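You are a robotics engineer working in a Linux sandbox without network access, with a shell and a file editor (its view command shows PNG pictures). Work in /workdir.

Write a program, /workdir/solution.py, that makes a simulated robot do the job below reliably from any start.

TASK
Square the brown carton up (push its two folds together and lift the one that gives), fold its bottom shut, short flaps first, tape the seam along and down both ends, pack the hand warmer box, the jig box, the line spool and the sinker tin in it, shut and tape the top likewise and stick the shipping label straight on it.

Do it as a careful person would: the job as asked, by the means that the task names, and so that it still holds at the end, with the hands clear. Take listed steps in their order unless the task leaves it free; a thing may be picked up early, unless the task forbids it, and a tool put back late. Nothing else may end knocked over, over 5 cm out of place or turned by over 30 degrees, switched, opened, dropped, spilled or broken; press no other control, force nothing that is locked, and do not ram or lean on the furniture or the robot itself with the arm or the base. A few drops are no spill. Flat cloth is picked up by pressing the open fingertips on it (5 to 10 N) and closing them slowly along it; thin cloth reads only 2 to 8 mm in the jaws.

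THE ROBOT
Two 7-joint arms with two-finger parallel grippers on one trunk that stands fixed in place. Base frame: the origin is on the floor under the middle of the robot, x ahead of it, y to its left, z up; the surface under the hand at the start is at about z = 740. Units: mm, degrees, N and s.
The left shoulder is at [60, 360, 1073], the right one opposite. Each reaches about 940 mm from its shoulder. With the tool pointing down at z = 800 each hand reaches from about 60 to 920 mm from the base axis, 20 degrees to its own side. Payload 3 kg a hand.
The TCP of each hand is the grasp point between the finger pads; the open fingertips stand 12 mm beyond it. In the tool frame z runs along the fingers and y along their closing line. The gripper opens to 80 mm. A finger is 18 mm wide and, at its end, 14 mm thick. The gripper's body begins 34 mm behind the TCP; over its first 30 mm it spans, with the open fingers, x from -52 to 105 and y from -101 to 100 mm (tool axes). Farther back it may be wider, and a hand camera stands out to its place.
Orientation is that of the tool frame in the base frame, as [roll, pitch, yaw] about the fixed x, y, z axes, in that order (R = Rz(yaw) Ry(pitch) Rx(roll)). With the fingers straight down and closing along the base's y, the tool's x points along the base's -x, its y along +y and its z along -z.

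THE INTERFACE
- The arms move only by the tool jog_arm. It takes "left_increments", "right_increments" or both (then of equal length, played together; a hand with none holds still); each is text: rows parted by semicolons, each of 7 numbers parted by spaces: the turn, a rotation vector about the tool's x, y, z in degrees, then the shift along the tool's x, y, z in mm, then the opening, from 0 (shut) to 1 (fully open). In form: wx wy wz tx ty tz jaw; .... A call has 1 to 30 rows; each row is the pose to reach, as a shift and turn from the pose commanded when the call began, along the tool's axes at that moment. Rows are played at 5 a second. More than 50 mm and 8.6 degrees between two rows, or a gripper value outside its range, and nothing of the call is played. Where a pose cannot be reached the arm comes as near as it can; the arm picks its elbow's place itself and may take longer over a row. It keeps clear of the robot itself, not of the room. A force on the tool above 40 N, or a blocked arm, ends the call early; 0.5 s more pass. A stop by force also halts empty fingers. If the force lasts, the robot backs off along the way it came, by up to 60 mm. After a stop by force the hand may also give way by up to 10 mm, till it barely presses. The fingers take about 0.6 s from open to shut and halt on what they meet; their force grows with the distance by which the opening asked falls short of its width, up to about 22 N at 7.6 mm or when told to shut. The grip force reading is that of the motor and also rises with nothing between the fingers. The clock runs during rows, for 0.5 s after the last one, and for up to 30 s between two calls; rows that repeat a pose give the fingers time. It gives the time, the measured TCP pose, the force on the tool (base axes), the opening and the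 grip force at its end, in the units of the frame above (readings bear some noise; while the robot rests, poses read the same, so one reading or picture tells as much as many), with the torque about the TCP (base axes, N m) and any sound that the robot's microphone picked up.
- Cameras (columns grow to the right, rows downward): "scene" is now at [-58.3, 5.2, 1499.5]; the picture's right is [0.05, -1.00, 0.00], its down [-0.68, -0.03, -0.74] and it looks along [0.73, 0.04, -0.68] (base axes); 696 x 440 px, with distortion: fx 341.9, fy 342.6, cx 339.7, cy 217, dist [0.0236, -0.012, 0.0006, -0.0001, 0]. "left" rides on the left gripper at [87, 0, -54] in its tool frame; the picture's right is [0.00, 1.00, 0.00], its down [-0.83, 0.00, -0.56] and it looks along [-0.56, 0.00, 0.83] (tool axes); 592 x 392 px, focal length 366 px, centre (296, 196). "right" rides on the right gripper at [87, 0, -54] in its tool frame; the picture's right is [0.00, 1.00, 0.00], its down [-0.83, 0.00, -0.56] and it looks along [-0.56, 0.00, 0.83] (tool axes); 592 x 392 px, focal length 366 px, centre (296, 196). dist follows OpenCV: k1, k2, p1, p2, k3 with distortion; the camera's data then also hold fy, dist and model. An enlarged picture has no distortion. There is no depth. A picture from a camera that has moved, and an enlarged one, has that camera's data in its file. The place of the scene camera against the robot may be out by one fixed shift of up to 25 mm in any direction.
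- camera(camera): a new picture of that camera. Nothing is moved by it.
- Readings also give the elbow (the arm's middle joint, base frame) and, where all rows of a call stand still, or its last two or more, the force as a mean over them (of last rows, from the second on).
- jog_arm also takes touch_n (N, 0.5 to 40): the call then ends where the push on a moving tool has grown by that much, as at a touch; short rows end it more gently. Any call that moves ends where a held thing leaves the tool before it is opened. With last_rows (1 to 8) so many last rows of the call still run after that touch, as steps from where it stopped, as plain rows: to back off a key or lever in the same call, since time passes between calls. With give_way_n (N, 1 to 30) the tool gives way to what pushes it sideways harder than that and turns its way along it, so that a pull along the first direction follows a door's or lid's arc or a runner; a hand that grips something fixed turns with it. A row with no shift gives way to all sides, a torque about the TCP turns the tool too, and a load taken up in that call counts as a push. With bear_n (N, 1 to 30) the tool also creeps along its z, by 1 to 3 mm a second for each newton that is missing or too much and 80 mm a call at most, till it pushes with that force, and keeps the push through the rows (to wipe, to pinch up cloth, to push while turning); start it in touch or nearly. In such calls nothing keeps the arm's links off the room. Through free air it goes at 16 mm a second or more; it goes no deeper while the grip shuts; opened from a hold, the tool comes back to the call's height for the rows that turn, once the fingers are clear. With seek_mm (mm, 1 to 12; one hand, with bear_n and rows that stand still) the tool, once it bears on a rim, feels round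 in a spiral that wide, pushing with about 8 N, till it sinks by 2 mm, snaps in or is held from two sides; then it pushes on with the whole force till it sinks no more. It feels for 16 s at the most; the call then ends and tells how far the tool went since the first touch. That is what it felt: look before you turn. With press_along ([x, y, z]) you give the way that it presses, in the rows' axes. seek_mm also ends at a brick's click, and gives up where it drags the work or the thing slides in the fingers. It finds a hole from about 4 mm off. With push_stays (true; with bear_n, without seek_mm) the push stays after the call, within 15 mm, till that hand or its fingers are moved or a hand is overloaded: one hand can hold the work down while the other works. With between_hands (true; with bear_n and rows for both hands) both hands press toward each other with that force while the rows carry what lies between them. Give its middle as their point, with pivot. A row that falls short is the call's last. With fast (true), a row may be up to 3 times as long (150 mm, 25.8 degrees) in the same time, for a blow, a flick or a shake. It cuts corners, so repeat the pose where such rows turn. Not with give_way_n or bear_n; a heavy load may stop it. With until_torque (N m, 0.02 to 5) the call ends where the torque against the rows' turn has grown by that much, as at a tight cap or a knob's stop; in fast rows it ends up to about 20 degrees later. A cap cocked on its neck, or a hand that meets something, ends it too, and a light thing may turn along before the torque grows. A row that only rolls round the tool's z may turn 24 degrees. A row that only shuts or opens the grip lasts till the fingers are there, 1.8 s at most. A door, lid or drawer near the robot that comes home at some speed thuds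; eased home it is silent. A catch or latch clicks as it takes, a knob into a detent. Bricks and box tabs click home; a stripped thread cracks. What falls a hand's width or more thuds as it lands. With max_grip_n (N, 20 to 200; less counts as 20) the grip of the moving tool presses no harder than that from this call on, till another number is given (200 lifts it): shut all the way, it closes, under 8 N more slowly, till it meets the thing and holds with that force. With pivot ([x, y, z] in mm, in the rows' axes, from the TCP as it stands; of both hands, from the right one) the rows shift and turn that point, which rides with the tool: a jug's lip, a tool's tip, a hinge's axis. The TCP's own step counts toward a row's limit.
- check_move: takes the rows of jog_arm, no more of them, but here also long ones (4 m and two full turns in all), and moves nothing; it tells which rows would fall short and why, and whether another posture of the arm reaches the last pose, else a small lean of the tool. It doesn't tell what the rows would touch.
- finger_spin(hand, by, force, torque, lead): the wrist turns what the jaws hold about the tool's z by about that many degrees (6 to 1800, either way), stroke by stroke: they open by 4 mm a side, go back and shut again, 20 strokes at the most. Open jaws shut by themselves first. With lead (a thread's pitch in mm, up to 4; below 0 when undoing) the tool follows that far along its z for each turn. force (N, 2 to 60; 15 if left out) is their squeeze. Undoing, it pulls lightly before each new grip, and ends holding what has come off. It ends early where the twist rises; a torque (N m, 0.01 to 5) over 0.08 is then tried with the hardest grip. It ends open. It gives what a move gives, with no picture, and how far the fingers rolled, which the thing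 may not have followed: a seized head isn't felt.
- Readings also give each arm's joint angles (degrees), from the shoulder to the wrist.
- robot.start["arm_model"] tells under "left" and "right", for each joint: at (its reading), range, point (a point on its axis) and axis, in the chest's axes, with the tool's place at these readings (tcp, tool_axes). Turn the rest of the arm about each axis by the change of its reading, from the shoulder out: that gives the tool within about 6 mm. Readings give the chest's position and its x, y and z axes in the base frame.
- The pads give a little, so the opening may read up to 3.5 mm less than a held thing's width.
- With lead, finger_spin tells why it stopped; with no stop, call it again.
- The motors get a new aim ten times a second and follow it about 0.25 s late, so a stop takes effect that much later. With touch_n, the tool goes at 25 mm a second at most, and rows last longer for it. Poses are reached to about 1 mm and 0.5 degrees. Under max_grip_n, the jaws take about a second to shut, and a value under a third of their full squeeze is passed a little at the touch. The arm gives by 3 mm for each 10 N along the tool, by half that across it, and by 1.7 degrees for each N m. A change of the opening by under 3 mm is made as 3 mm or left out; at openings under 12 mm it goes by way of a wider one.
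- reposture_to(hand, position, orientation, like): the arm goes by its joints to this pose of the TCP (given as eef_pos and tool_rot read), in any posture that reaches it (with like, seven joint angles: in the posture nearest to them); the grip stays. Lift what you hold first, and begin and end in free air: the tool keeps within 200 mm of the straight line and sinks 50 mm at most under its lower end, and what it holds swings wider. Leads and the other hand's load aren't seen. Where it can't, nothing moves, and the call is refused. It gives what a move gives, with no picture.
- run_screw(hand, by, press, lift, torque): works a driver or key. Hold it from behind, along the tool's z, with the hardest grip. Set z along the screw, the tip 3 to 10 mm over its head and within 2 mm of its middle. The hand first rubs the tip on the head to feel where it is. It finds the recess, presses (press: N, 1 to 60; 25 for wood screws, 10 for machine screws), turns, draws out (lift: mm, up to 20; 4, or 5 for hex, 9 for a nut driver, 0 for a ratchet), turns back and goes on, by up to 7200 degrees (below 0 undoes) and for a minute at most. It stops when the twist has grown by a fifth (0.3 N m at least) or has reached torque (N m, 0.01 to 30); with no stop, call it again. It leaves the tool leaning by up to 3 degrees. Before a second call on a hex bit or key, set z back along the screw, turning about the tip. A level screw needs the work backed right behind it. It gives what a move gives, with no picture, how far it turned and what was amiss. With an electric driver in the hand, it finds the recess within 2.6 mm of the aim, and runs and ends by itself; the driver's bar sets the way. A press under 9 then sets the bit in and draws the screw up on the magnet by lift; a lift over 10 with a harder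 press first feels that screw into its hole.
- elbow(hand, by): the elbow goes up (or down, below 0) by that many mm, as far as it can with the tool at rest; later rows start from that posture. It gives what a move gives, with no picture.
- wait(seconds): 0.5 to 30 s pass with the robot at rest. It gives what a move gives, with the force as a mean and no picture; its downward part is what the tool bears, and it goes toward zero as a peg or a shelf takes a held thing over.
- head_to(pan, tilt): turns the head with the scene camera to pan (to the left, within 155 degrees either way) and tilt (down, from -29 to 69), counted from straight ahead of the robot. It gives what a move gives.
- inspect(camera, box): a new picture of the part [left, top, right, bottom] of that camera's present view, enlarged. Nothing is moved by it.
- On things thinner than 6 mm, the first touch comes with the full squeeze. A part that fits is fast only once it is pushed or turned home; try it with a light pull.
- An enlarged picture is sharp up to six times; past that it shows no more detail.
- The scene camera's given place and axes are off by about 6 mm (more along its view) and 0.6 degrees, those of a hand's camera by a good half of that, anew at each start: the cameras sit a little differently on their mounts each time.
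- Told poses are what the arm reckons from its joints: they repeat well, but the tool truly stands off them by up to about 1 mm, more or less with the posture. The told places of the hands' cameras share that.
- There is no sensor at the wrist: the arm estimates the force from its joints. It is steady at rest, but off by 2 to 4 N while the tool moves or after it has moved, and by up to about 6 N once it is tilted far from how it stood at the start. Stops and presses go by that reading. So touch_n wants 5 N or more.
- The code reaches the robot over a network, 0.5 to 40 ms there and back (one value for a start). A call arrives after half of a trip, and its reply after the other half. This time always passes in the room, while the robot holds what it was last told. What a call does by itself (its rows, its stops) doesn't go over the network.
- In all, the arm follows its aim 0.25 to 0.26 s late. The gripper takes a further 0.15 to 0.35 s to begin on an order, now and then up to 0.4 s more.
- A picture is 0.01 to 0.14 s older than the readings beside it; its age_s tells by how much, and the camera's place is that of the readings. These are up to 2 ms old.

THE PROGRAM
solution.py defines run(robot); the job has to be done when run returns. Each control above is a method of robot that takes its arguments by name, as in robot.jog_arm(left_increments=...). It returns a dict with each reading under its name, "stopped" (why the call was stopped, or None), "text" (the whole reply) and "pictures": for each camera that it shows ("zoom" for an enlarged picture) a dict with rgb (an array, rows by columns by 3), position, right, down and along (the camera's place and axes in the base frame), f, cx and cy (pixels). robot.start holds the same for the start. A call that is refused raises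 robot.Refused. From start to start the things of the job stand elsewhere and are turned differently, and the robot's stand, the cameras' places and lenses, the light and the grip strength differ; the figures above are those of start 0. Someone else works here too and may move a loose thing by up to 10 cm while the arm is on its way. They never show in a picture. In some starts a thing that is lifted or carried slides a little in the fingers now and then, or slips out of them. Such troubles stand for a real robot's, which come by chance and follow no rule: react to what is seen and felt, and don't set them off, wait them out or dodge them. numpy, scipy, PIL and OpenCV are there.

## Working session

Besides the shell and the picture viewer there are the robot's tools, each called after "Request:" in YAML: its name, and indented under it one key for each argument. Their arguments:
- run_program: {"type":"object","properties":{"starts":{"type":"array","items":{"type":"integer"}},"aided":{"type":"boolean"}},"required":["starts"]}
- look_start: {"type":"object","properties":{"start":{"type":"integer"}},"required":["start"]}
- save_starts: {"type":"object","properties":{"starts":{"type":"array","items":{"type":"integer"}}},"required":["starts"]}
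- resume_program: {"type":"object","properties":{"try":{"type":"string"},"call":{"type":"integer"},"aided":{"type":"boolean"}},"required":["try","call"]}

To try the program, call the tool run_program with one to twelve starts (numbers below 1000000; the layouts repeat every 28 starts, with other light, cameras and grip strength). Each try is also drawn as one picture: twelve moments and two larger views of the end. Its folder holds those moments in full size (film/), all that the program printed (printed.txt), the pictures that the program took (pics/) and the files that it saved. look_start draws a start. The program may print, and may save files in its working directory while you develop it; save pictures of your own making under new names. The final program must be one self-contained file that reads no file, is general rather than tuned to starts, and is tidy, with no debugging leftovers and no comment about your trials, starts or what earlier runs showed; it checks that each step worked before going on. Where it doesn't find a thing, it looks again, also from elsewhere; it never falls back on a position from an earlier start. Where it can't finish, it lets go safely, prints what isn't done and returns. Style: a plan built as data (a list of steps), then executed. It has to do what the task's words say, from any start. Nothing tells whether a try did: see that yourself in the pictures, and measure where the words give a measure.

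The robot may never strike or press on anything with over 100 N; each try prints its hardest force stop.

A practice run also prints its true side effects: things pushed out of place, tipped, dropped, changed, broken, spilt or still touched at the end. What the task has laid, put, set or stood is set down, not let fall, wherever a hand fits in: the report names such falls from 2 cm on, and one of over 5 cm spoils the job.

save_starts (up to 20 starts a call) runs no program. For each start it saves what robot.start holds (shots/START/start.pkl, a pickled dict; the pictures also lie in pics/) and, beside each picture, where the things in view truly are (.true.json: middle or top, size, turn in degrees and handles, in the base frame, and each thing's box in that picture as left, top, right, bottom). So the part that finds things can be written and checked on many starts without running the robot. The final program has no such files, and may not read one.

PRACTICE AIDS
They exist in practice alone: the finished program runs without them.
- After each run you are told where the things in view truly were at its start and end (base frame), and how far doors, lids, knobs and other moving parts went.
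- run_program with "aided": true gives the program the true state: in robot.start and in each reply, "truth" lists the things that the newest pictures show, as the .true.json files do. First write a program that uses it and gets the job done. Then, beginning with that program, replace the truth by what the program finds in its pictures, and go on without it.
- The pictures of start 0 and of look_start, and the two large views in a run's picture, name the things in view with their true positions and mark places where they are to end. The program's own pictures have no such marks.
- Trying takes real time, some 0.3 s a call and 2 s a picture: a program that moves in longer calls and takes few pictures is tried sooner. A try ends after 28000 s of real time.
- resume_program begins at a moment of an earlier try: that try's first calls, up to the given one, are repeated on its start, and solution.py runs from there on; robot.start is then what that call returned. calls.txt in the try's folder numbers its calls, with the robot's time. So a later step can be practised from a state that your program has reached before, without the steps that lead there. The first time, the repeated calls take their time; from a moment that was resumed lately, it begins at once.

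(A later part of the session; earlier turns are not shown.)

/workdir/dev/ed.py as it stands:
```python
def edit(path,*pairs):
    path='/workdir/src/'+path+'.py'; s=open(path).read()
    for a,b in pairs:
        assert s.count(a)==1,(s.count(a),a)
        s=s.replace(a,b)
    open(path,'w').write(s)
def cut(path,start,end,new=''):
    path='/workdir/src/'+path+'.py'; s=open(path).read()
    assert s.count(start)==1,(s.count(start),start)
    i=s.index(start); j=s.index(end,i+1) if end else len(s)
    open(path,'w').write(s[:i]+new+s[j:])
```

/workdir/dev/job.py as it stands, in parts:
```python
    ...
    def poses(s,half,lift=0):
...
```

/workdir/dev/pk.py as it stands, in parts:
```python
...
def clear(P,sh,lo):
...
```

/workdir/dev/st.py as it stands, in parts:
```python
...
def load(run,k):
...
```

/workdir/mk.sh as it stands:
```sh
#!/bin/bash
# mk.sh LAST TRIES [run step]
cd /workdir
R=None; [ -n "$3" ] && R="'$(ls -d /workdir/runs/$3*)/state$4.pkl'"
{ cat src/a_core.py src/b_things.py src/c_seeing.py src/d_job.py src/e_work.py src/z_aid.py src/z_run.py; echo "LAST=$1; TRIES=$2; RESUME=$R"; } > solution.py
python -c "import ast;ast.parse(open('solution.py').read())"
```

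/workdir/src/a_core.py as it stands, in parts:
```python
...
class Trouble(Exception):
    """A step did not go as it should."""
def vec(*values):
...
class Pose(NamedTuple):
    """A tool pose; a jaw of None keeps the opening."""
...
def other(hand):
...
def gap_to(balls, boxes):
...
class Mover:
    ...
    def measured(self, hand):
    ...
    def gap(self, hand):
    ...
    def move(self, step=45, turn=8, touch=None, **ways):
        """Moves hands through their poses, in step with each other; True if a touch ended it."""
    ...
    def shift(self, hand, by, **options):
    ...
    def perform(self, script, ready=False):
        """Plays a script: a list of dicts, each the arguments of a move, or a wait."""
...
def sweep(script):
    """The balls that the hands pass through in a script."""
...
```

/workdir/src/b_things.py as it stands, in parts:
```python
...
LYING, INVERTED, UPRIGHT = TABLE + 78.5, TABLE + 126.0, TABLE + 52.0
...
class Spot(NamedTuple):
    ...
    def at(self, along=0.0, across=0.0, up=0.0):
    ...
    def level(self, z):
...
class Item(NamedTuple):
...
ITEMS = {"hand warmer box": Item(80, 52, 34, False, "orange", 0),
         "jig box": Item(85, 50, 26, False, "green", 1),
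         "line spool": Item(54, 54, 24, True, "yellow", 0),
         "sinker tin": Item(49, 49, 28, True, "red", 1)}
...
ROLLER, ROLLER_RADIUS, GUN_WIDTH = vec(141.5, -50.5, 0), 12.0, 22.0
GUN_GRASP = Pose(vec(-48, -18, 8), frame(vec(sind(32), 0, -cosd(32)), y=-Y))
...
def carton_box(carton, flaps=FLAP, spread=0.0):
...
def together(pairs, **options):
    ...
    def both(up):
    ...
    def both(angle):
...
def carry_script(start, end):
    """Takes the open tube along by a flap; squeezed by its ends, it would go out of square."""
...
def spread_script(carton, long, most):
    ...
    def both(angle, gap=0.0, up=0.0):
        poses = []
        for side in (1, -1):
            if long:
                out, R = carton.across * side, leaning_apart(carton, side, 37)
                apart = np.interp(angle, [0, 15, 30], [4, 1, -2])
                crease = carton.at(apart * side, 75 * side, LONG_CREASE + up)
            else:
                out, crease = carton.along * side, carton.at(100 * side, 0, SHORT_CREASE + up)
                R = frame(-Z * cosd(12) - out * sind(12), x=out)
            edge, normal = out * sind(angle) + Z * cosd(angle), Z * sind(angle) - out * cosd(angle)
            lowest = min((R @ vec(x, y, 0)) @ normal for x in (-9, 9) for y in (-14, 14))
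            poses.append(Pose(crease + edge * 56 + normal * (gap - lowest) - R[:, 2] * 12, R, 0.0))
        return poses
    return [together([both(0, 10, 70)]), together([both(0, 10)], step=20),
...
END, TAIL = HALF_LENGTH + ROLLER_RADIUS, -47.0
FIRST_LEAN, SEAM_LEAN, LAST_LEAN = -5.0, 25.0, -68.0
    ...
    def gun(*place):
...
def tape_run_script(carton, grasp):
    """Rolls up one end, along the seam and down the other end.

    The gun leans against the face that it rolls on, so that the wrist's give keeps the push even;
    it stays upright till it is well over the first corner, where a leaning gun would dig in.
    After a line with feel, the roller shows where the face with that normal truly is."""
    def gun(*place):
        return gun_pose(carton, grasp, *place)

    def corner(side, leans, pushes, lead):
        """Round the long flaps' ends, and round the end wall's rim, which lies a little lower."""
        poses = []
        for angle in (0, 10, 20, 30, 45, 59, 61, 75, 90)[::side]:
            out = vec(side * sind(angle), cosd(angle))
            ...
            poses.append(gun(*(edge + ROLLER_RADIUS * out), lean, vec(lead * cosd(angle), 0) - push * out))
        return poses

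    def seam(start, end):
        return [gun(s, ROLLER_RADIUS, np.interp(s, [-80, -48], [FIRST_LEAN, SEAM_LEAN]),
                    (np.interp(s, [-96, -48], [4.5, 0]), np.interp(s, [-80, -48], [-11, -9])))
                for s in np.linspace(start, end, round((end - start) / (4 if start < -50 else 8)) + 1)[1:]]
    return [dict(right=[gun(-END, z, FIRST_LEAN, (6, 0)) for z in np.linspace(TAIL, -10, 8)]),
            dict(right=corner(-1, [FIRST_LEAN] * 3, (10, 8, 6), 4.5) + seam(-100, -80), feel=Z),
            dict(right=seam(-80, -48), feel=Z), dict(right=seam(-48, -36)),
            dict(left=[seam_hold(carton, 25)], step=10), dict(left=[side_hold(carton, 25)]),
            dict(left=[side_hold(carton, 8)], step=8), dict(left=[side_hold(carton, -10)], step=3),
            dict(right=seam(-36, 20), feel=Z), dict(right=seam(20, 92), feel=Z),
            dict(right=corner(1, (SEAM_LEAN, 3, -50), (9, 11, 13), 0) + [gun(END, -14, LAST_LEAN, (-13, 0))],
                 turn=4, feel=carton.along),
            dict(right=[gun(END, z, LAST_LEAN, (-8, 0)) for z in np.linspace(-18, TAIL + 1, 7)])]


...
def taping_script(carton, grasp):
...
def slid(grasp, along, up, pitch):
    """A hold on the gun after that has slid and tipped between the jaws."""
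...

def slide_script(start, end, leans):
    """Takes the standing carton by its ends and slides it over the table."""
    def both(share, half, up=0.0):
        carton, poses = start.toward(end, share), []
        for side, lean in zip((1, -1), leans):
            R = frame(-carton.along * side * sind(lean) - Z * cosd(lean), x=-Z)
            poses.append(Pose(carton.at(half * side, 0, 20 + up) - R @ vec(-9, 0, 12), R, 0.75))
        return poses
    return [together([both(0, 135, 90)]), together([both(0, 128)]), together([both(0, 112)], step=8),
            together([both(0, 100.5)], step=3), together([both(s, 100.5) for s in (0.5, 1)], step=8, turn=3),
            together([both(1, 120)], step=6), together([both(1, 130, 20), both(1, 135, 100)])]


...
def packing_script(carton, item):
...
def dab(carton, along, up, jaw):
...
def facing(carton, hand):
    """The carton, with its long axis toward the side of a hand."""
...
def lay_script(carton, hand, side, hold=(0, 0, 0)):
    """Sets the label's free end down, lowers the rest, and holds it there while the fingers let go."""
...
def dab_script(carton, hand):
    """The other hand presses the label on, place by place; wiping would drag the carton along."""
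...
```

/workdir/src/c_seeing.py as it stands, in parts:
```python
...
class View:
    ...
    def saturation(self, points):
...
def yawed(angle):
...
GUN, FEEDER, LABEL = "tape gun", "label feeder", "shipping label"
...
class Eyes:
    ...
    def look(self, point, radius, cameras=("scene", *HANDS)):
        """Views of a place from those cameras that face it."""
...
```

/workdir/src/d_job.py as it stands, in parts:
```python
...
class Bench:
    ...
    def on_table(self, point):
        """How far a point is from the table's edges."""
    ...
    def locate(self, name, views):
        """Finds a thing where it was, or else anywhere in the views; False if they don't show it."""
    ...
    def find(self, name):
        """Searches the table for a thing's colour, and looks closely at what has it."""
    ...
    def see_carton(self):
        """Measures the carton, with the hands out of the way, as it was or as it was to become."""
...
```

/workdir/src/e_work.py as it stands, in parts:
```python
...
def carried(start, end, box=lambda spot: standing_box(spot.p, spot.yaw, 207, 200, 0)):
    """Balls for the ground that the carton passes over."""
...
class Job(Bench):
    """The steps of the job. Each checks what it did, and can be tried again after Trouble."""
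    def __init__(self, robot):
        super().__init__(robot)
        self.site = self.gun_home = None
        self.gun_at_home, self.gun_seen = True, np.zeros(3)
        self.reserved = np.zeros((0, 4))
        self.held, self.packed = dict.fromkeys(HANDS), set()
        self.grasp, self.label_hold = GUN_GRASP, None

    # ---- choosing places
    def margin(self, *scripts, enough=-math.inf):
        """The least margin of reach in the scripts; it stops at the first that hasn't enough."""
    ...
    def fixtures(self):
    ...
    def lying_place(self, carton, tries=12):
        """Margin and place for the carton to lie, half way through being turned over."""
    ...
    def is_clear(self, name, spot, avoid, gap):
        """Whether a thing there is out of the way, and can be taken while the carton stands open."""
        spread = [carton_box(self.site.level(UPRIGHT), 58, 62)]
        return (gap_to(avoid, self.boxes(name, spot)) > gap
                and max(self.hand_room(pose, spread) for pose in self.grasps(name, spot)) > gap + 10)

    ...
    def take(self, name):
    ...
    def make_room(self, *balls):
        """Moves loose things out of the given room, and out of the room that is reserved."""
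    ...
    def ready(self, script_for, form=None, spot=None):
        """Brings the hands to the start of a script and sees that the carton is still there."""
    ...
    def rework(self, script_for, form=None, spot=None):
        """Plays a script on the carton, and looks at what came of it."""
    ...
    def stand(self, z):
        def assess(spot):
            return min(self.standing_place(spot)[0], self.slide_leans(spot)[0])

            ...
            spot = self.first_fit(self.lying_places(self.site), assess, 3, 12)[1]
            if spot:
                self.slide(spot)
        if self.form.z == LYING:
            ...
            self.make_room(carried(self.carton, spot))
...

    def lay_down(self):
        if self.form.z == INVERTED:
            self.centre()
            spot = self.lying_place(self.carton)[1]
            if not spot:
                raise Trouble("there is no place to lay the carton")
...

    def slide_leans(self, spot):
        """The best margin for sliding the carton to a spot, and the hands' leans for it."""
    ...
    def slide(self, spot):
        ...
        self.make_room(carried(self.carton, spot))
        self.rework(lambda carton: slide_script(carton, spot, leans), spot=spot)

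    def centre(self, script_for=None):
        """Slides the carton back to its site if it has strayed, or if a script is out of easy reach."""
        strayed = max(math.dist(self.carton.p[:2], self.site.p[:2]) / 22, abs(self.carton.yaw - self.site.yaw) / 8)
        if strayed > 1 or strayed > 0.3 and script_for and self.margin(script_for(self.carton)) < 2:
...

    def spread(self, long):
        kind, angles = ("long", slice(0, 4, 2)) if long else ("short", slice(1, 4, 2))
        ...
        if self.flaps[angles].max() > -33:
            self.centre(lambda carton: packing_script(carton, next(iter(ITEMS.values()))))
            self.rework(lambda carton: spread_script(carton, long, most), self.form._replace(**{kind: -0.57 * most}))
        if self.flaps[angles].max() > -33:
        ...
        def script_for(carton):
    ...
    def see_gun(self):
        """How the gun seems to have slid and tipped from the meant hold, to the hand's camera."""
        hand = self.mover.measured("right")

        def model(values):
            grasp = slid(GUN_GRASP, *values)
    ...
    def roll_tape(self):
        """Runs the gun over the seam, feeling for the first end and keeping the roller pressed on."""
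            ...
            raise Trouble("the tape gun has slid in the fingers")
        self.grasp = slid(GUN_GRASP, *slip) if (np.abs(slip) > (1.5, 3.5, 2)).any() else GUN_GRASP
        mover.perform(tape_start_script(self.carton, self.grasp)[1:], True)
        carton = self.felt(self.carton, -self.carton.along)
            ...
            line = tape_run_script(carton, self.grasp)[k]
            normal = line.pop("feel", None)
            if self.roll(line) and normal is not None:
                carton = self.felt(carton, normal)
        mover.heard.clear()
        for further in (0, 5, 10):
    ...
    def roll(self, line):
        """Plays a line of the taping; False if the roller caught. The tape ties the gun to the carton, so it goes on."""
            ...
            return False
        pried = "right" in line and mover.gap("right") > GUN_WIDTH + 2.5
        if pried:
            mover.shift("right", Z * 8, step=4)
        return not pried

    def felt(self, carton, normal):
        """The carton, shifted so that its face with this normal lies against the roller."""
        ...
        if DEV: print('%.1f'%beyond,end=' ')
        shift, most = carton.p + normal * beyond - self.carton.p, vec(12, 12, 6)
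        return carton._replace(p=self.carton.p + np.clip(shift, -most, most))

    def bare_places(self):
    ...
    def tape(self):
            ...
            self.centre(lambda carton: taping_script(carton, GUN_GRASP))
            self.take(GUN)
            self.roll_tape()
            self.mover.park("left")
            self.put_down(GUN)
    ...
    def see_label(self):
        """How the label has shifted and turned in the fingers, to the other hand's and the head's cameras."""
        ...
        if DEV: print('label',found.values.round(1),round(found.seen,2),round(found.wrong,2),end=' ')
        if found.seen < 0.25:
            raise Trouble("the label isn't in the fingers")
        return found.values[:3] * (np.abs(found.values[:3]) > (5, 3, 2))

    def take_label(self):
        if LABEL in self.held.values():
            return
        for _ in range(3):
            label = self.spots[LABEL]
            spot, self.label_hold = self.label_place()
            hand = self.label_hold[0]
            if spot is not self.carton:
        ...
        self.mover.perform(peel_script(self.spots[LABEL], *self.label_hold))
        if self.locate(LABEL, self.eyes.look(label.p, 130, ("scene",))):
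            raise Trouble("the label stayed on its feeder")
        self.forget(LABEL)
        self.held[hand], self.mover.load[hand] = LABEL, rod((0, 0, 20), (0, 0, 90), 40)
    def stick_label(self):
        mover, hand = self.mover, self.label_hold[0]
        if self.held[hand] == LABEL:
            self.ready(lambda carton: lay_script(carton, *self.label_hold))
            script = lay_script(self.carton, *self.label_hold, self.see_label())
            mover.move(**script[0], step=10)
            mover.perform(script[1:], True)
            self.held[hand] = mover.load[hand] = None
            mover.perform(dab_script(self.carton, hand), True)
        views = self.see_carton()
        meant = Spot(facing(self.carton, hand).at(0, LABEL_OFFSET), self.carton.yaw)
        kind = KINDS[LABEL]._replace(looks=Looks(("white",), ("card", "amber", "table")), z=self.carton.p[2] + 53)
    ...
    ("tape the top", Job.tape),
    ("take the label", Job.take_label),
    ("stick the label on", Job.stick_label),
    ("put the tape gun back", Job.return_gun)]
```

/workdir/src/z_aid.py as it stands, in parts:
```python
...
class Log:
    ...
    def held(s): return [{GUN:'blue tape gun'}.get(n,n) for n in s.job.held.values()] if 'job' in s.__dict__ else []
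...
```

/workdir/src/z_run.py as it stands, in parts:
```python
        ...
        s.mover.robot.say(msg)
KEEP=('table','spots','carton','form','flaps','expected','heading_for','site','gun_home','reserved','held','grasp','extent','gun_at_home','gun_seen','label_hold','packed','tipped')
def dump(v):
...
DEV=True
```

```bash
cd /workdir; python - <<'E'
exec(open('dev/ed.py').read())
edit('b_things',
('''            lowest = min((R @ vec(x, y, 0)) @ normal for x in (-9, 9) for y in (-14, 14))
            poses.append(Pose(crease + edge * 56 + normal * (gap - lowest) - R[:, 2] * 12, R, 0.0))
''','''            corner = min((R @ vec(x, y, 12) for x in (-9, 9) for y in (-14, 14)), key=lambda point: point @ normal)
            poses.append(Pose(crease + edge * (53 - corner @ edge) + normal * (gap - corner @ normal)
                              - R[:, 2] * 12 + (edge * (edge @ R[:, 2]) + normal * (normal @ R[:, 2])) * 12, R, 0.0))
'''),
('''            corner = min((R @ vec(x, y, 12) for x in (-9, 9) for y in (-14, 14)), key=lambda point: point @ normal)
            poses.append(Pose(crease + edge * (53 - corner @ edge) + normal * (gap - corner @ normal)
                              - R[:, 2] * 12 + (edge * (edge @ R[:, 2]) + normal * (normal @ R[:, 2])) * 12, R, 0.0))
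''','''            corner = min((R @ vec(x, y, 0) for x in (-9, 9) for y in (-14, 14)), key=lambda point: point @ normal)
            tip = crease + edge * (52 - corner @ edge) + normal * (gap - corner @ normal)
            poses.append(Pose(tip - R[:, 2] * 12, R, 0.0))
'''),
('''            dict(right=corner(-1, [FIRST_LEAN] * 3, (10, 8, 6), 4.5) + seam(-100, -80), feel=Z),
''','''            dict(right=corner(-1, [FIRST_LEAN] * 3, (10, 8, 6), 4.5) + seam(-100, -92), climb=True),
            dict(right=seam(-92, -80), climb=True, feel=Z),
'''),
('''(9, 11, 13), 0) + [gun(END, -14, LAST_LEAN, (-13, 0))],
                 turn=4, feel=carton.along),
            dict(right=[gun(END, z, LAST_LEAN, (-8, 0)) for z in np.linspace(-18, TAIL + 1, 7)])]''',
'''(9, 13, 18), 0) + [gun(END, -12, LAST_LEAN, (-19, 0))],
                 turn=4, feel=carton.along),
            dict(right=[gun(END, -14, LAST_LEAN, (-10, 0))], feel=carton.along),
            dict(right=[gun(END, z, LAST_LEAN, (-9, 0)) for z in np.linspace(-16, TAIL + 3, 7)])]'''),
('''    it stays upright till it is well over the first corner, where a leaning gun would dig in.
''','''    it stays upright till it has climbed the first corner, where a leaning gun would dig in.
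'''),
('''together([both(0, 100.5)], step=3), together([both(s, 100.5) for s in (0.5, 1)], step=8, turn=3),''',
 '''together([both(0, 103.5 - squeeze)], step=3), together([both(1, 103.5 - squeeze)], step=8, turn=3),'''),
('def slide_script(start, end, leans):','def slide_script(start, end, leans, squeeze=3.0):'),
)
edit('d_job',
('''        if spot:
            before =''','''        if spot and name == LABEL and math.dist(spot.p[:2], self.spots[FEEDER].p[:2]) > 45:
            return False
        if spot:
            before ='''))
cut('e_work','            normal = line.pop("feel", None)','        mover.heard.clear()','''            climb, normal = line.pop("climb", False), line.pop("feel", None)
            rolled = self.roll(line)
            for _ in range(4 * climb):
                if (self.roller(mover.aim["right"]) - self.roller(mover.measured("right"))) @ carton.along > 5:
                    carton = carton._replace(p=carton.at(up=2.5))
                    if DEV: print('climb',end=' ')
                    mover.shift("right", Z * 2.5)
            if rolled and normal is not None:
                carton = self.felt(carton, normal)
''')
edit('e_work',
('''        pried = "right" in line and mover.gap("right") > GUN_WIDTH + 2.5
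        if pried:
            mover.shift("right", Z * 8, step=4)
        return not pried
''','''        return mover.gap("right") < GUN_WIDTH + 3.5

    def roller(self, hand):
        return hand.p + hand.R @ self.grasp.R.T @ (ROLLER - self.grasp.p)
'''),
('''        hand = self.mover.measured("right")
        roller = hand.p + hand.R @ self.grasp.R.T @ (ROLLER - self.grasp.p)
        beyond''','''        roller = self.roller(self.mover.measured("right"))
        beyond'''),
('''        shift, most = carton.p + normal * beyond - self.carton.p, vec(12, 12, 6)
        return carton._replace(p=self.carton.p + np.clip(shift, -most, most))
''','''        shift = (carton.p + normal * beyond - self.carton.p) @ yawed(carton.yaw)
        return carton._replace(p=self.carton.p + yawed(carton.yaw) @ np.clip(shift, (-17, 0, -6), (12, 0, 10)))
'''),
('''        self.grasp = slid(GUN_GRASP, *slip) if (np.abs(slip) > (1.5, 3.5, 2)).any() else GUN_GRASP
''','''        self.grasp = slid(GUN_GRASP, *slip * (np.abs(slip) > (3.5, 3.5, 2.5)))
'''),
('''        spread = [carton_box(self.site.level(UPRIGHT), 58, 62)]
''','''        spots = [self.site] + [self.carton] * (self.form.z == UPRIGHT)
        spread = [carton_box(spot.level(UPRIGHT), 58, 72) for spot in spots]
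'''),
('''        self.rework(lambda carton: slide_script(carton, spot, leans), spot=spot)
''','''        self.rework(lambda carton: slide_script(carton, spot, leans, 3 + len(self.packed)), spot=spot)
'''))
cut('e_work','    def centre(self, script_for=None):','    def spread(self, long):','''    def centre(self, *scripts_for):
        """Takes the carton back to its site if it has strayed so that the scripts lack room or reach."""
        scripts = [script_for(self.carton) for script_for in scripts_for]
        site = self.site.level(self.form.z)
        strayed = max(math.dist(self.carton.p, site.p) / 22, abs(self.carton.yaw - site.yaw) / 8)
        room = min((gap_to(sweep(script), self.fixtures()) for script in scripts), default=0)
        if strayed < 0.35 or strayed < 2 and room > 6 and self.on_table(self.carton.p) > 70 and self.margin(*scripts) > 3:
            return
        if self.form.z == INVERTED and self.flaps.max() < 25:
            if self.margin(carry_script(self.carton, site)) > -4:
                self.make_room(carried(self.carton, site))
                self.rework(lambda carton: carry_script(carton, site), spot=site)
        elif self.slide_leans(site)[0] > -4:
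            self.slide(site)

''')
edit('e_work',
('''            self.centre()
            spot = self.lying_place(self.carton)[1]
''','''            if self.lying_place(self.carton)[0] < 3:
                self.centre()
            spot = self.lying_place(self.carton)[1]
'''),
('''            self.centre(lambda carton: packing_script(carton, next(iter(ITEMS.values()))))
''','''            self.centre()
'''),
('''    def centre(self, *scripts_for):
        """Takes the carton back to its site if it has strayed so that the scripts lack room or reach."""
        scripts = [script_for(self.carton) for script_for in scripts_for]
''','''    def centre(self, script_for=None):
        """Takes the carton back to its site if it has strayed, unless the script has room and reach as it is."""
'''),
('''        room = min((gap_to(sweep(script), self.fixtures()) for script in scripts), default=0)
        if strayed < 0.35 or strayed < 2 and room > 6 and self.on_table(self.carton.p) > 70 and self.margin(*scripts) > 3:
            return
''','''        if strayed < 0.5:
            return
        if script_for and strayed < 2 and self.on_table(self.carton.p) > 70:
            script = script_for(self.carton)
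            if gap_to(sweep(script), self.fixtures()) > 6 and self.margin(script) > 3:
                return
'''),
('''            self.take(GUN)
            self.roll_tape()
''','''            self.make_room(sweep(taping_script(self.carton, GUN_GRASP)))
            self.take(GUN)
            self.roll_tape()
'''),
# label
('''        if found.seen < 0.25:
            raise''','''        if found.seen < 0.25:
            self.held[self.label_hold[0]] = self.mover.load[self.label_hold[0]] = None
            raise'''),
('''        if LABEL in self.held.values():
            return
        for _ in range(3):
''','''        if LABEL in self.held.values():
            return
        if LABEL not in self.spots:
            self.find(LABEL)
        for _ in range(3):
'''),
('''        if self.locate(LABEL, self.eyes.look(label.p, 130, ("scene",))):
            raise Trouble("the label stayed on its feeder")
''',''),
('''        mover, hand = self.mover, self.label_hold[0]
        if self.held[hand] == LABEL:
            self.ready(lambda carton: lay_script(carton, *self.label_hold))
            script = lay_script(self.carton, *self.label_hold, self.see_label())
            mover.move(**script[0], step=10)
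            mover.perform(script[1:], True)
            self.held[hand] = mover.load[hand] = None
            mover.perform(dab_script(self.carton, hand), True)
        views = self.see_carton()
''','''        if not self.label_laid:
            self.take_label()
        mover, hand = self.mover, self.label_hold[0]
        if self.label_laid:
            self.rework(lambda carton: [{other(hand): [dab(facing(carton, hand), -42, 110, 0.45)]},
                                        *dab_script(carton, hand)])
        else:
            self.ready(lambda carton: lay_script(carton, *self.label_hold))
            script = lay_script(self.carton, *self.label_hold, self.see_label())
            mover.move(**script[0], step=10)
            self.label_laid, self.held[hand], mover.load[hand] = True, None, None
            mover.perform(script[1:] + dab_script(self.carton, hand), True)
        views = self.see_carton()
'''),
('''        self.grasp, self.label_hold = GUN_GRASP, None
''','''        self.grasp, self.label_hold, self.label_laid = GUN_GRASP, None, False
'''),
('''    ("take the label", Job.take_label),
''',''))
edit('z_run',("'label_hold',","'label_hold','label_laid',"),
("KEEP=(",'''    def see_carton(s):
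        s.lv=Job.see_carton(s); return s.lv
    def bare_places(s):
        b=Job.bare_places(s); v=s.lv[0]; o=[]
        for a in (-60,60):
            xs=np.arange(-60,61.); sat=np.array([v.saturation([s.carton.at(a+d,x,53) for d in (-4,0,4)]) for x in xs]); m=sat>np.percentile(sat,20)+.14
            o.append('%.0f/%d'%(xs[m].mean(),m.sum()) if m.any() else '-')
        print('off',*o,end=' '); return b
KEEP=('''))
E
./mk.sh 99 4;  OMP_NUM_THREADS=1 python dev/all28.py "[0,1,8,18]"; grep -n "def make_room" -A14 src/e_work.py | head -3
```

```text
 0 c[ 750. -175.] f[884.  51.] site 680,-40,123 m10 sq [-60. -40.] 0 st 11 -45 ly 11 -45 sl 8 label 680,-130,110 l1 12s
 1 c[ 720. -203.] f[865.   4.] site 660,-80,121 m9 sq [-55. -51.] 0 st 18 0 ly 18 0 sl 21 label 660,-200,110 l1 13s
 8 c[ 650. -275.] f[822. -91.] site 590,-60,118 m12 sq [-60.  20.] 0 st 8 0 ly 22 0 sl 11 label 590,60,110 l-1 9s
18 c[ 577. -214.] f[796. -28.] site 580,-60,118 m11 sq - 0 st 9 0 ly 21 0 sl 13 label 580,90,110 l-1 9s
292:    def make_room(self, *balls):
293-        """Moves loose things out of the given room, and out of the room that is reserved."""
294-        avoid = np.vstack([self.reserved, *balls])
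```

```bash
cd /workdir && ls && wc -l src/* solution.py && cat mk.sh fin.sh && ls runs | tail -8
```

```text
dev
fin.sh
ksearch.py
lay.py
mk.sh
mont.py
pics
runs
shots
solution.py
src
start0
tab.py
util.py
   592 src/a_core.py
   489 src/b_things.py
   359 src/c_seeing.py
   244 src/d_job.py
   704 src/e_work.py
    19 src/f_run.py
    26 src/x1.py
    33 src/x2.py
    23 src/x3.py
     8 src/x4.py
    28 src/x5.py
    13 src/x6.py
    51 src/z_aid.py
    75 src/z_run.py
  2515 solution.py
  5179 total
#!/bin/bash
# mk.sh LAST TRIES [run step]
cd /workdir
R=None; [ -n "$3" ] && R="'$(ls -d /workdir/runs/$3*)/state$4.pkl'"
{ cat src/a_core.py src/b_things.py src/c_seeing.py src/d_job.py src/e_work.py src/z_aid.py src/z_run.py; echo "LAST=$1; TRIES=$2; RESUME=$R"; } > solution.py
python -c "import ast;ast.parse(open('solution.py').read())"
#!/bin/bash
cd /workdir
cat src/a_core.py src/b_things.py src/c_seeing.py src/d_job.py src/e_work.py src/f_run.py | grep -v "^ *if DEV:" > solution.py
python -c "import ast;ast.parse(open('solution.py').read())"
061_start5
061_start8
062_start8
063_start5
064_start0
064_start1
064_start14
064_start8
```

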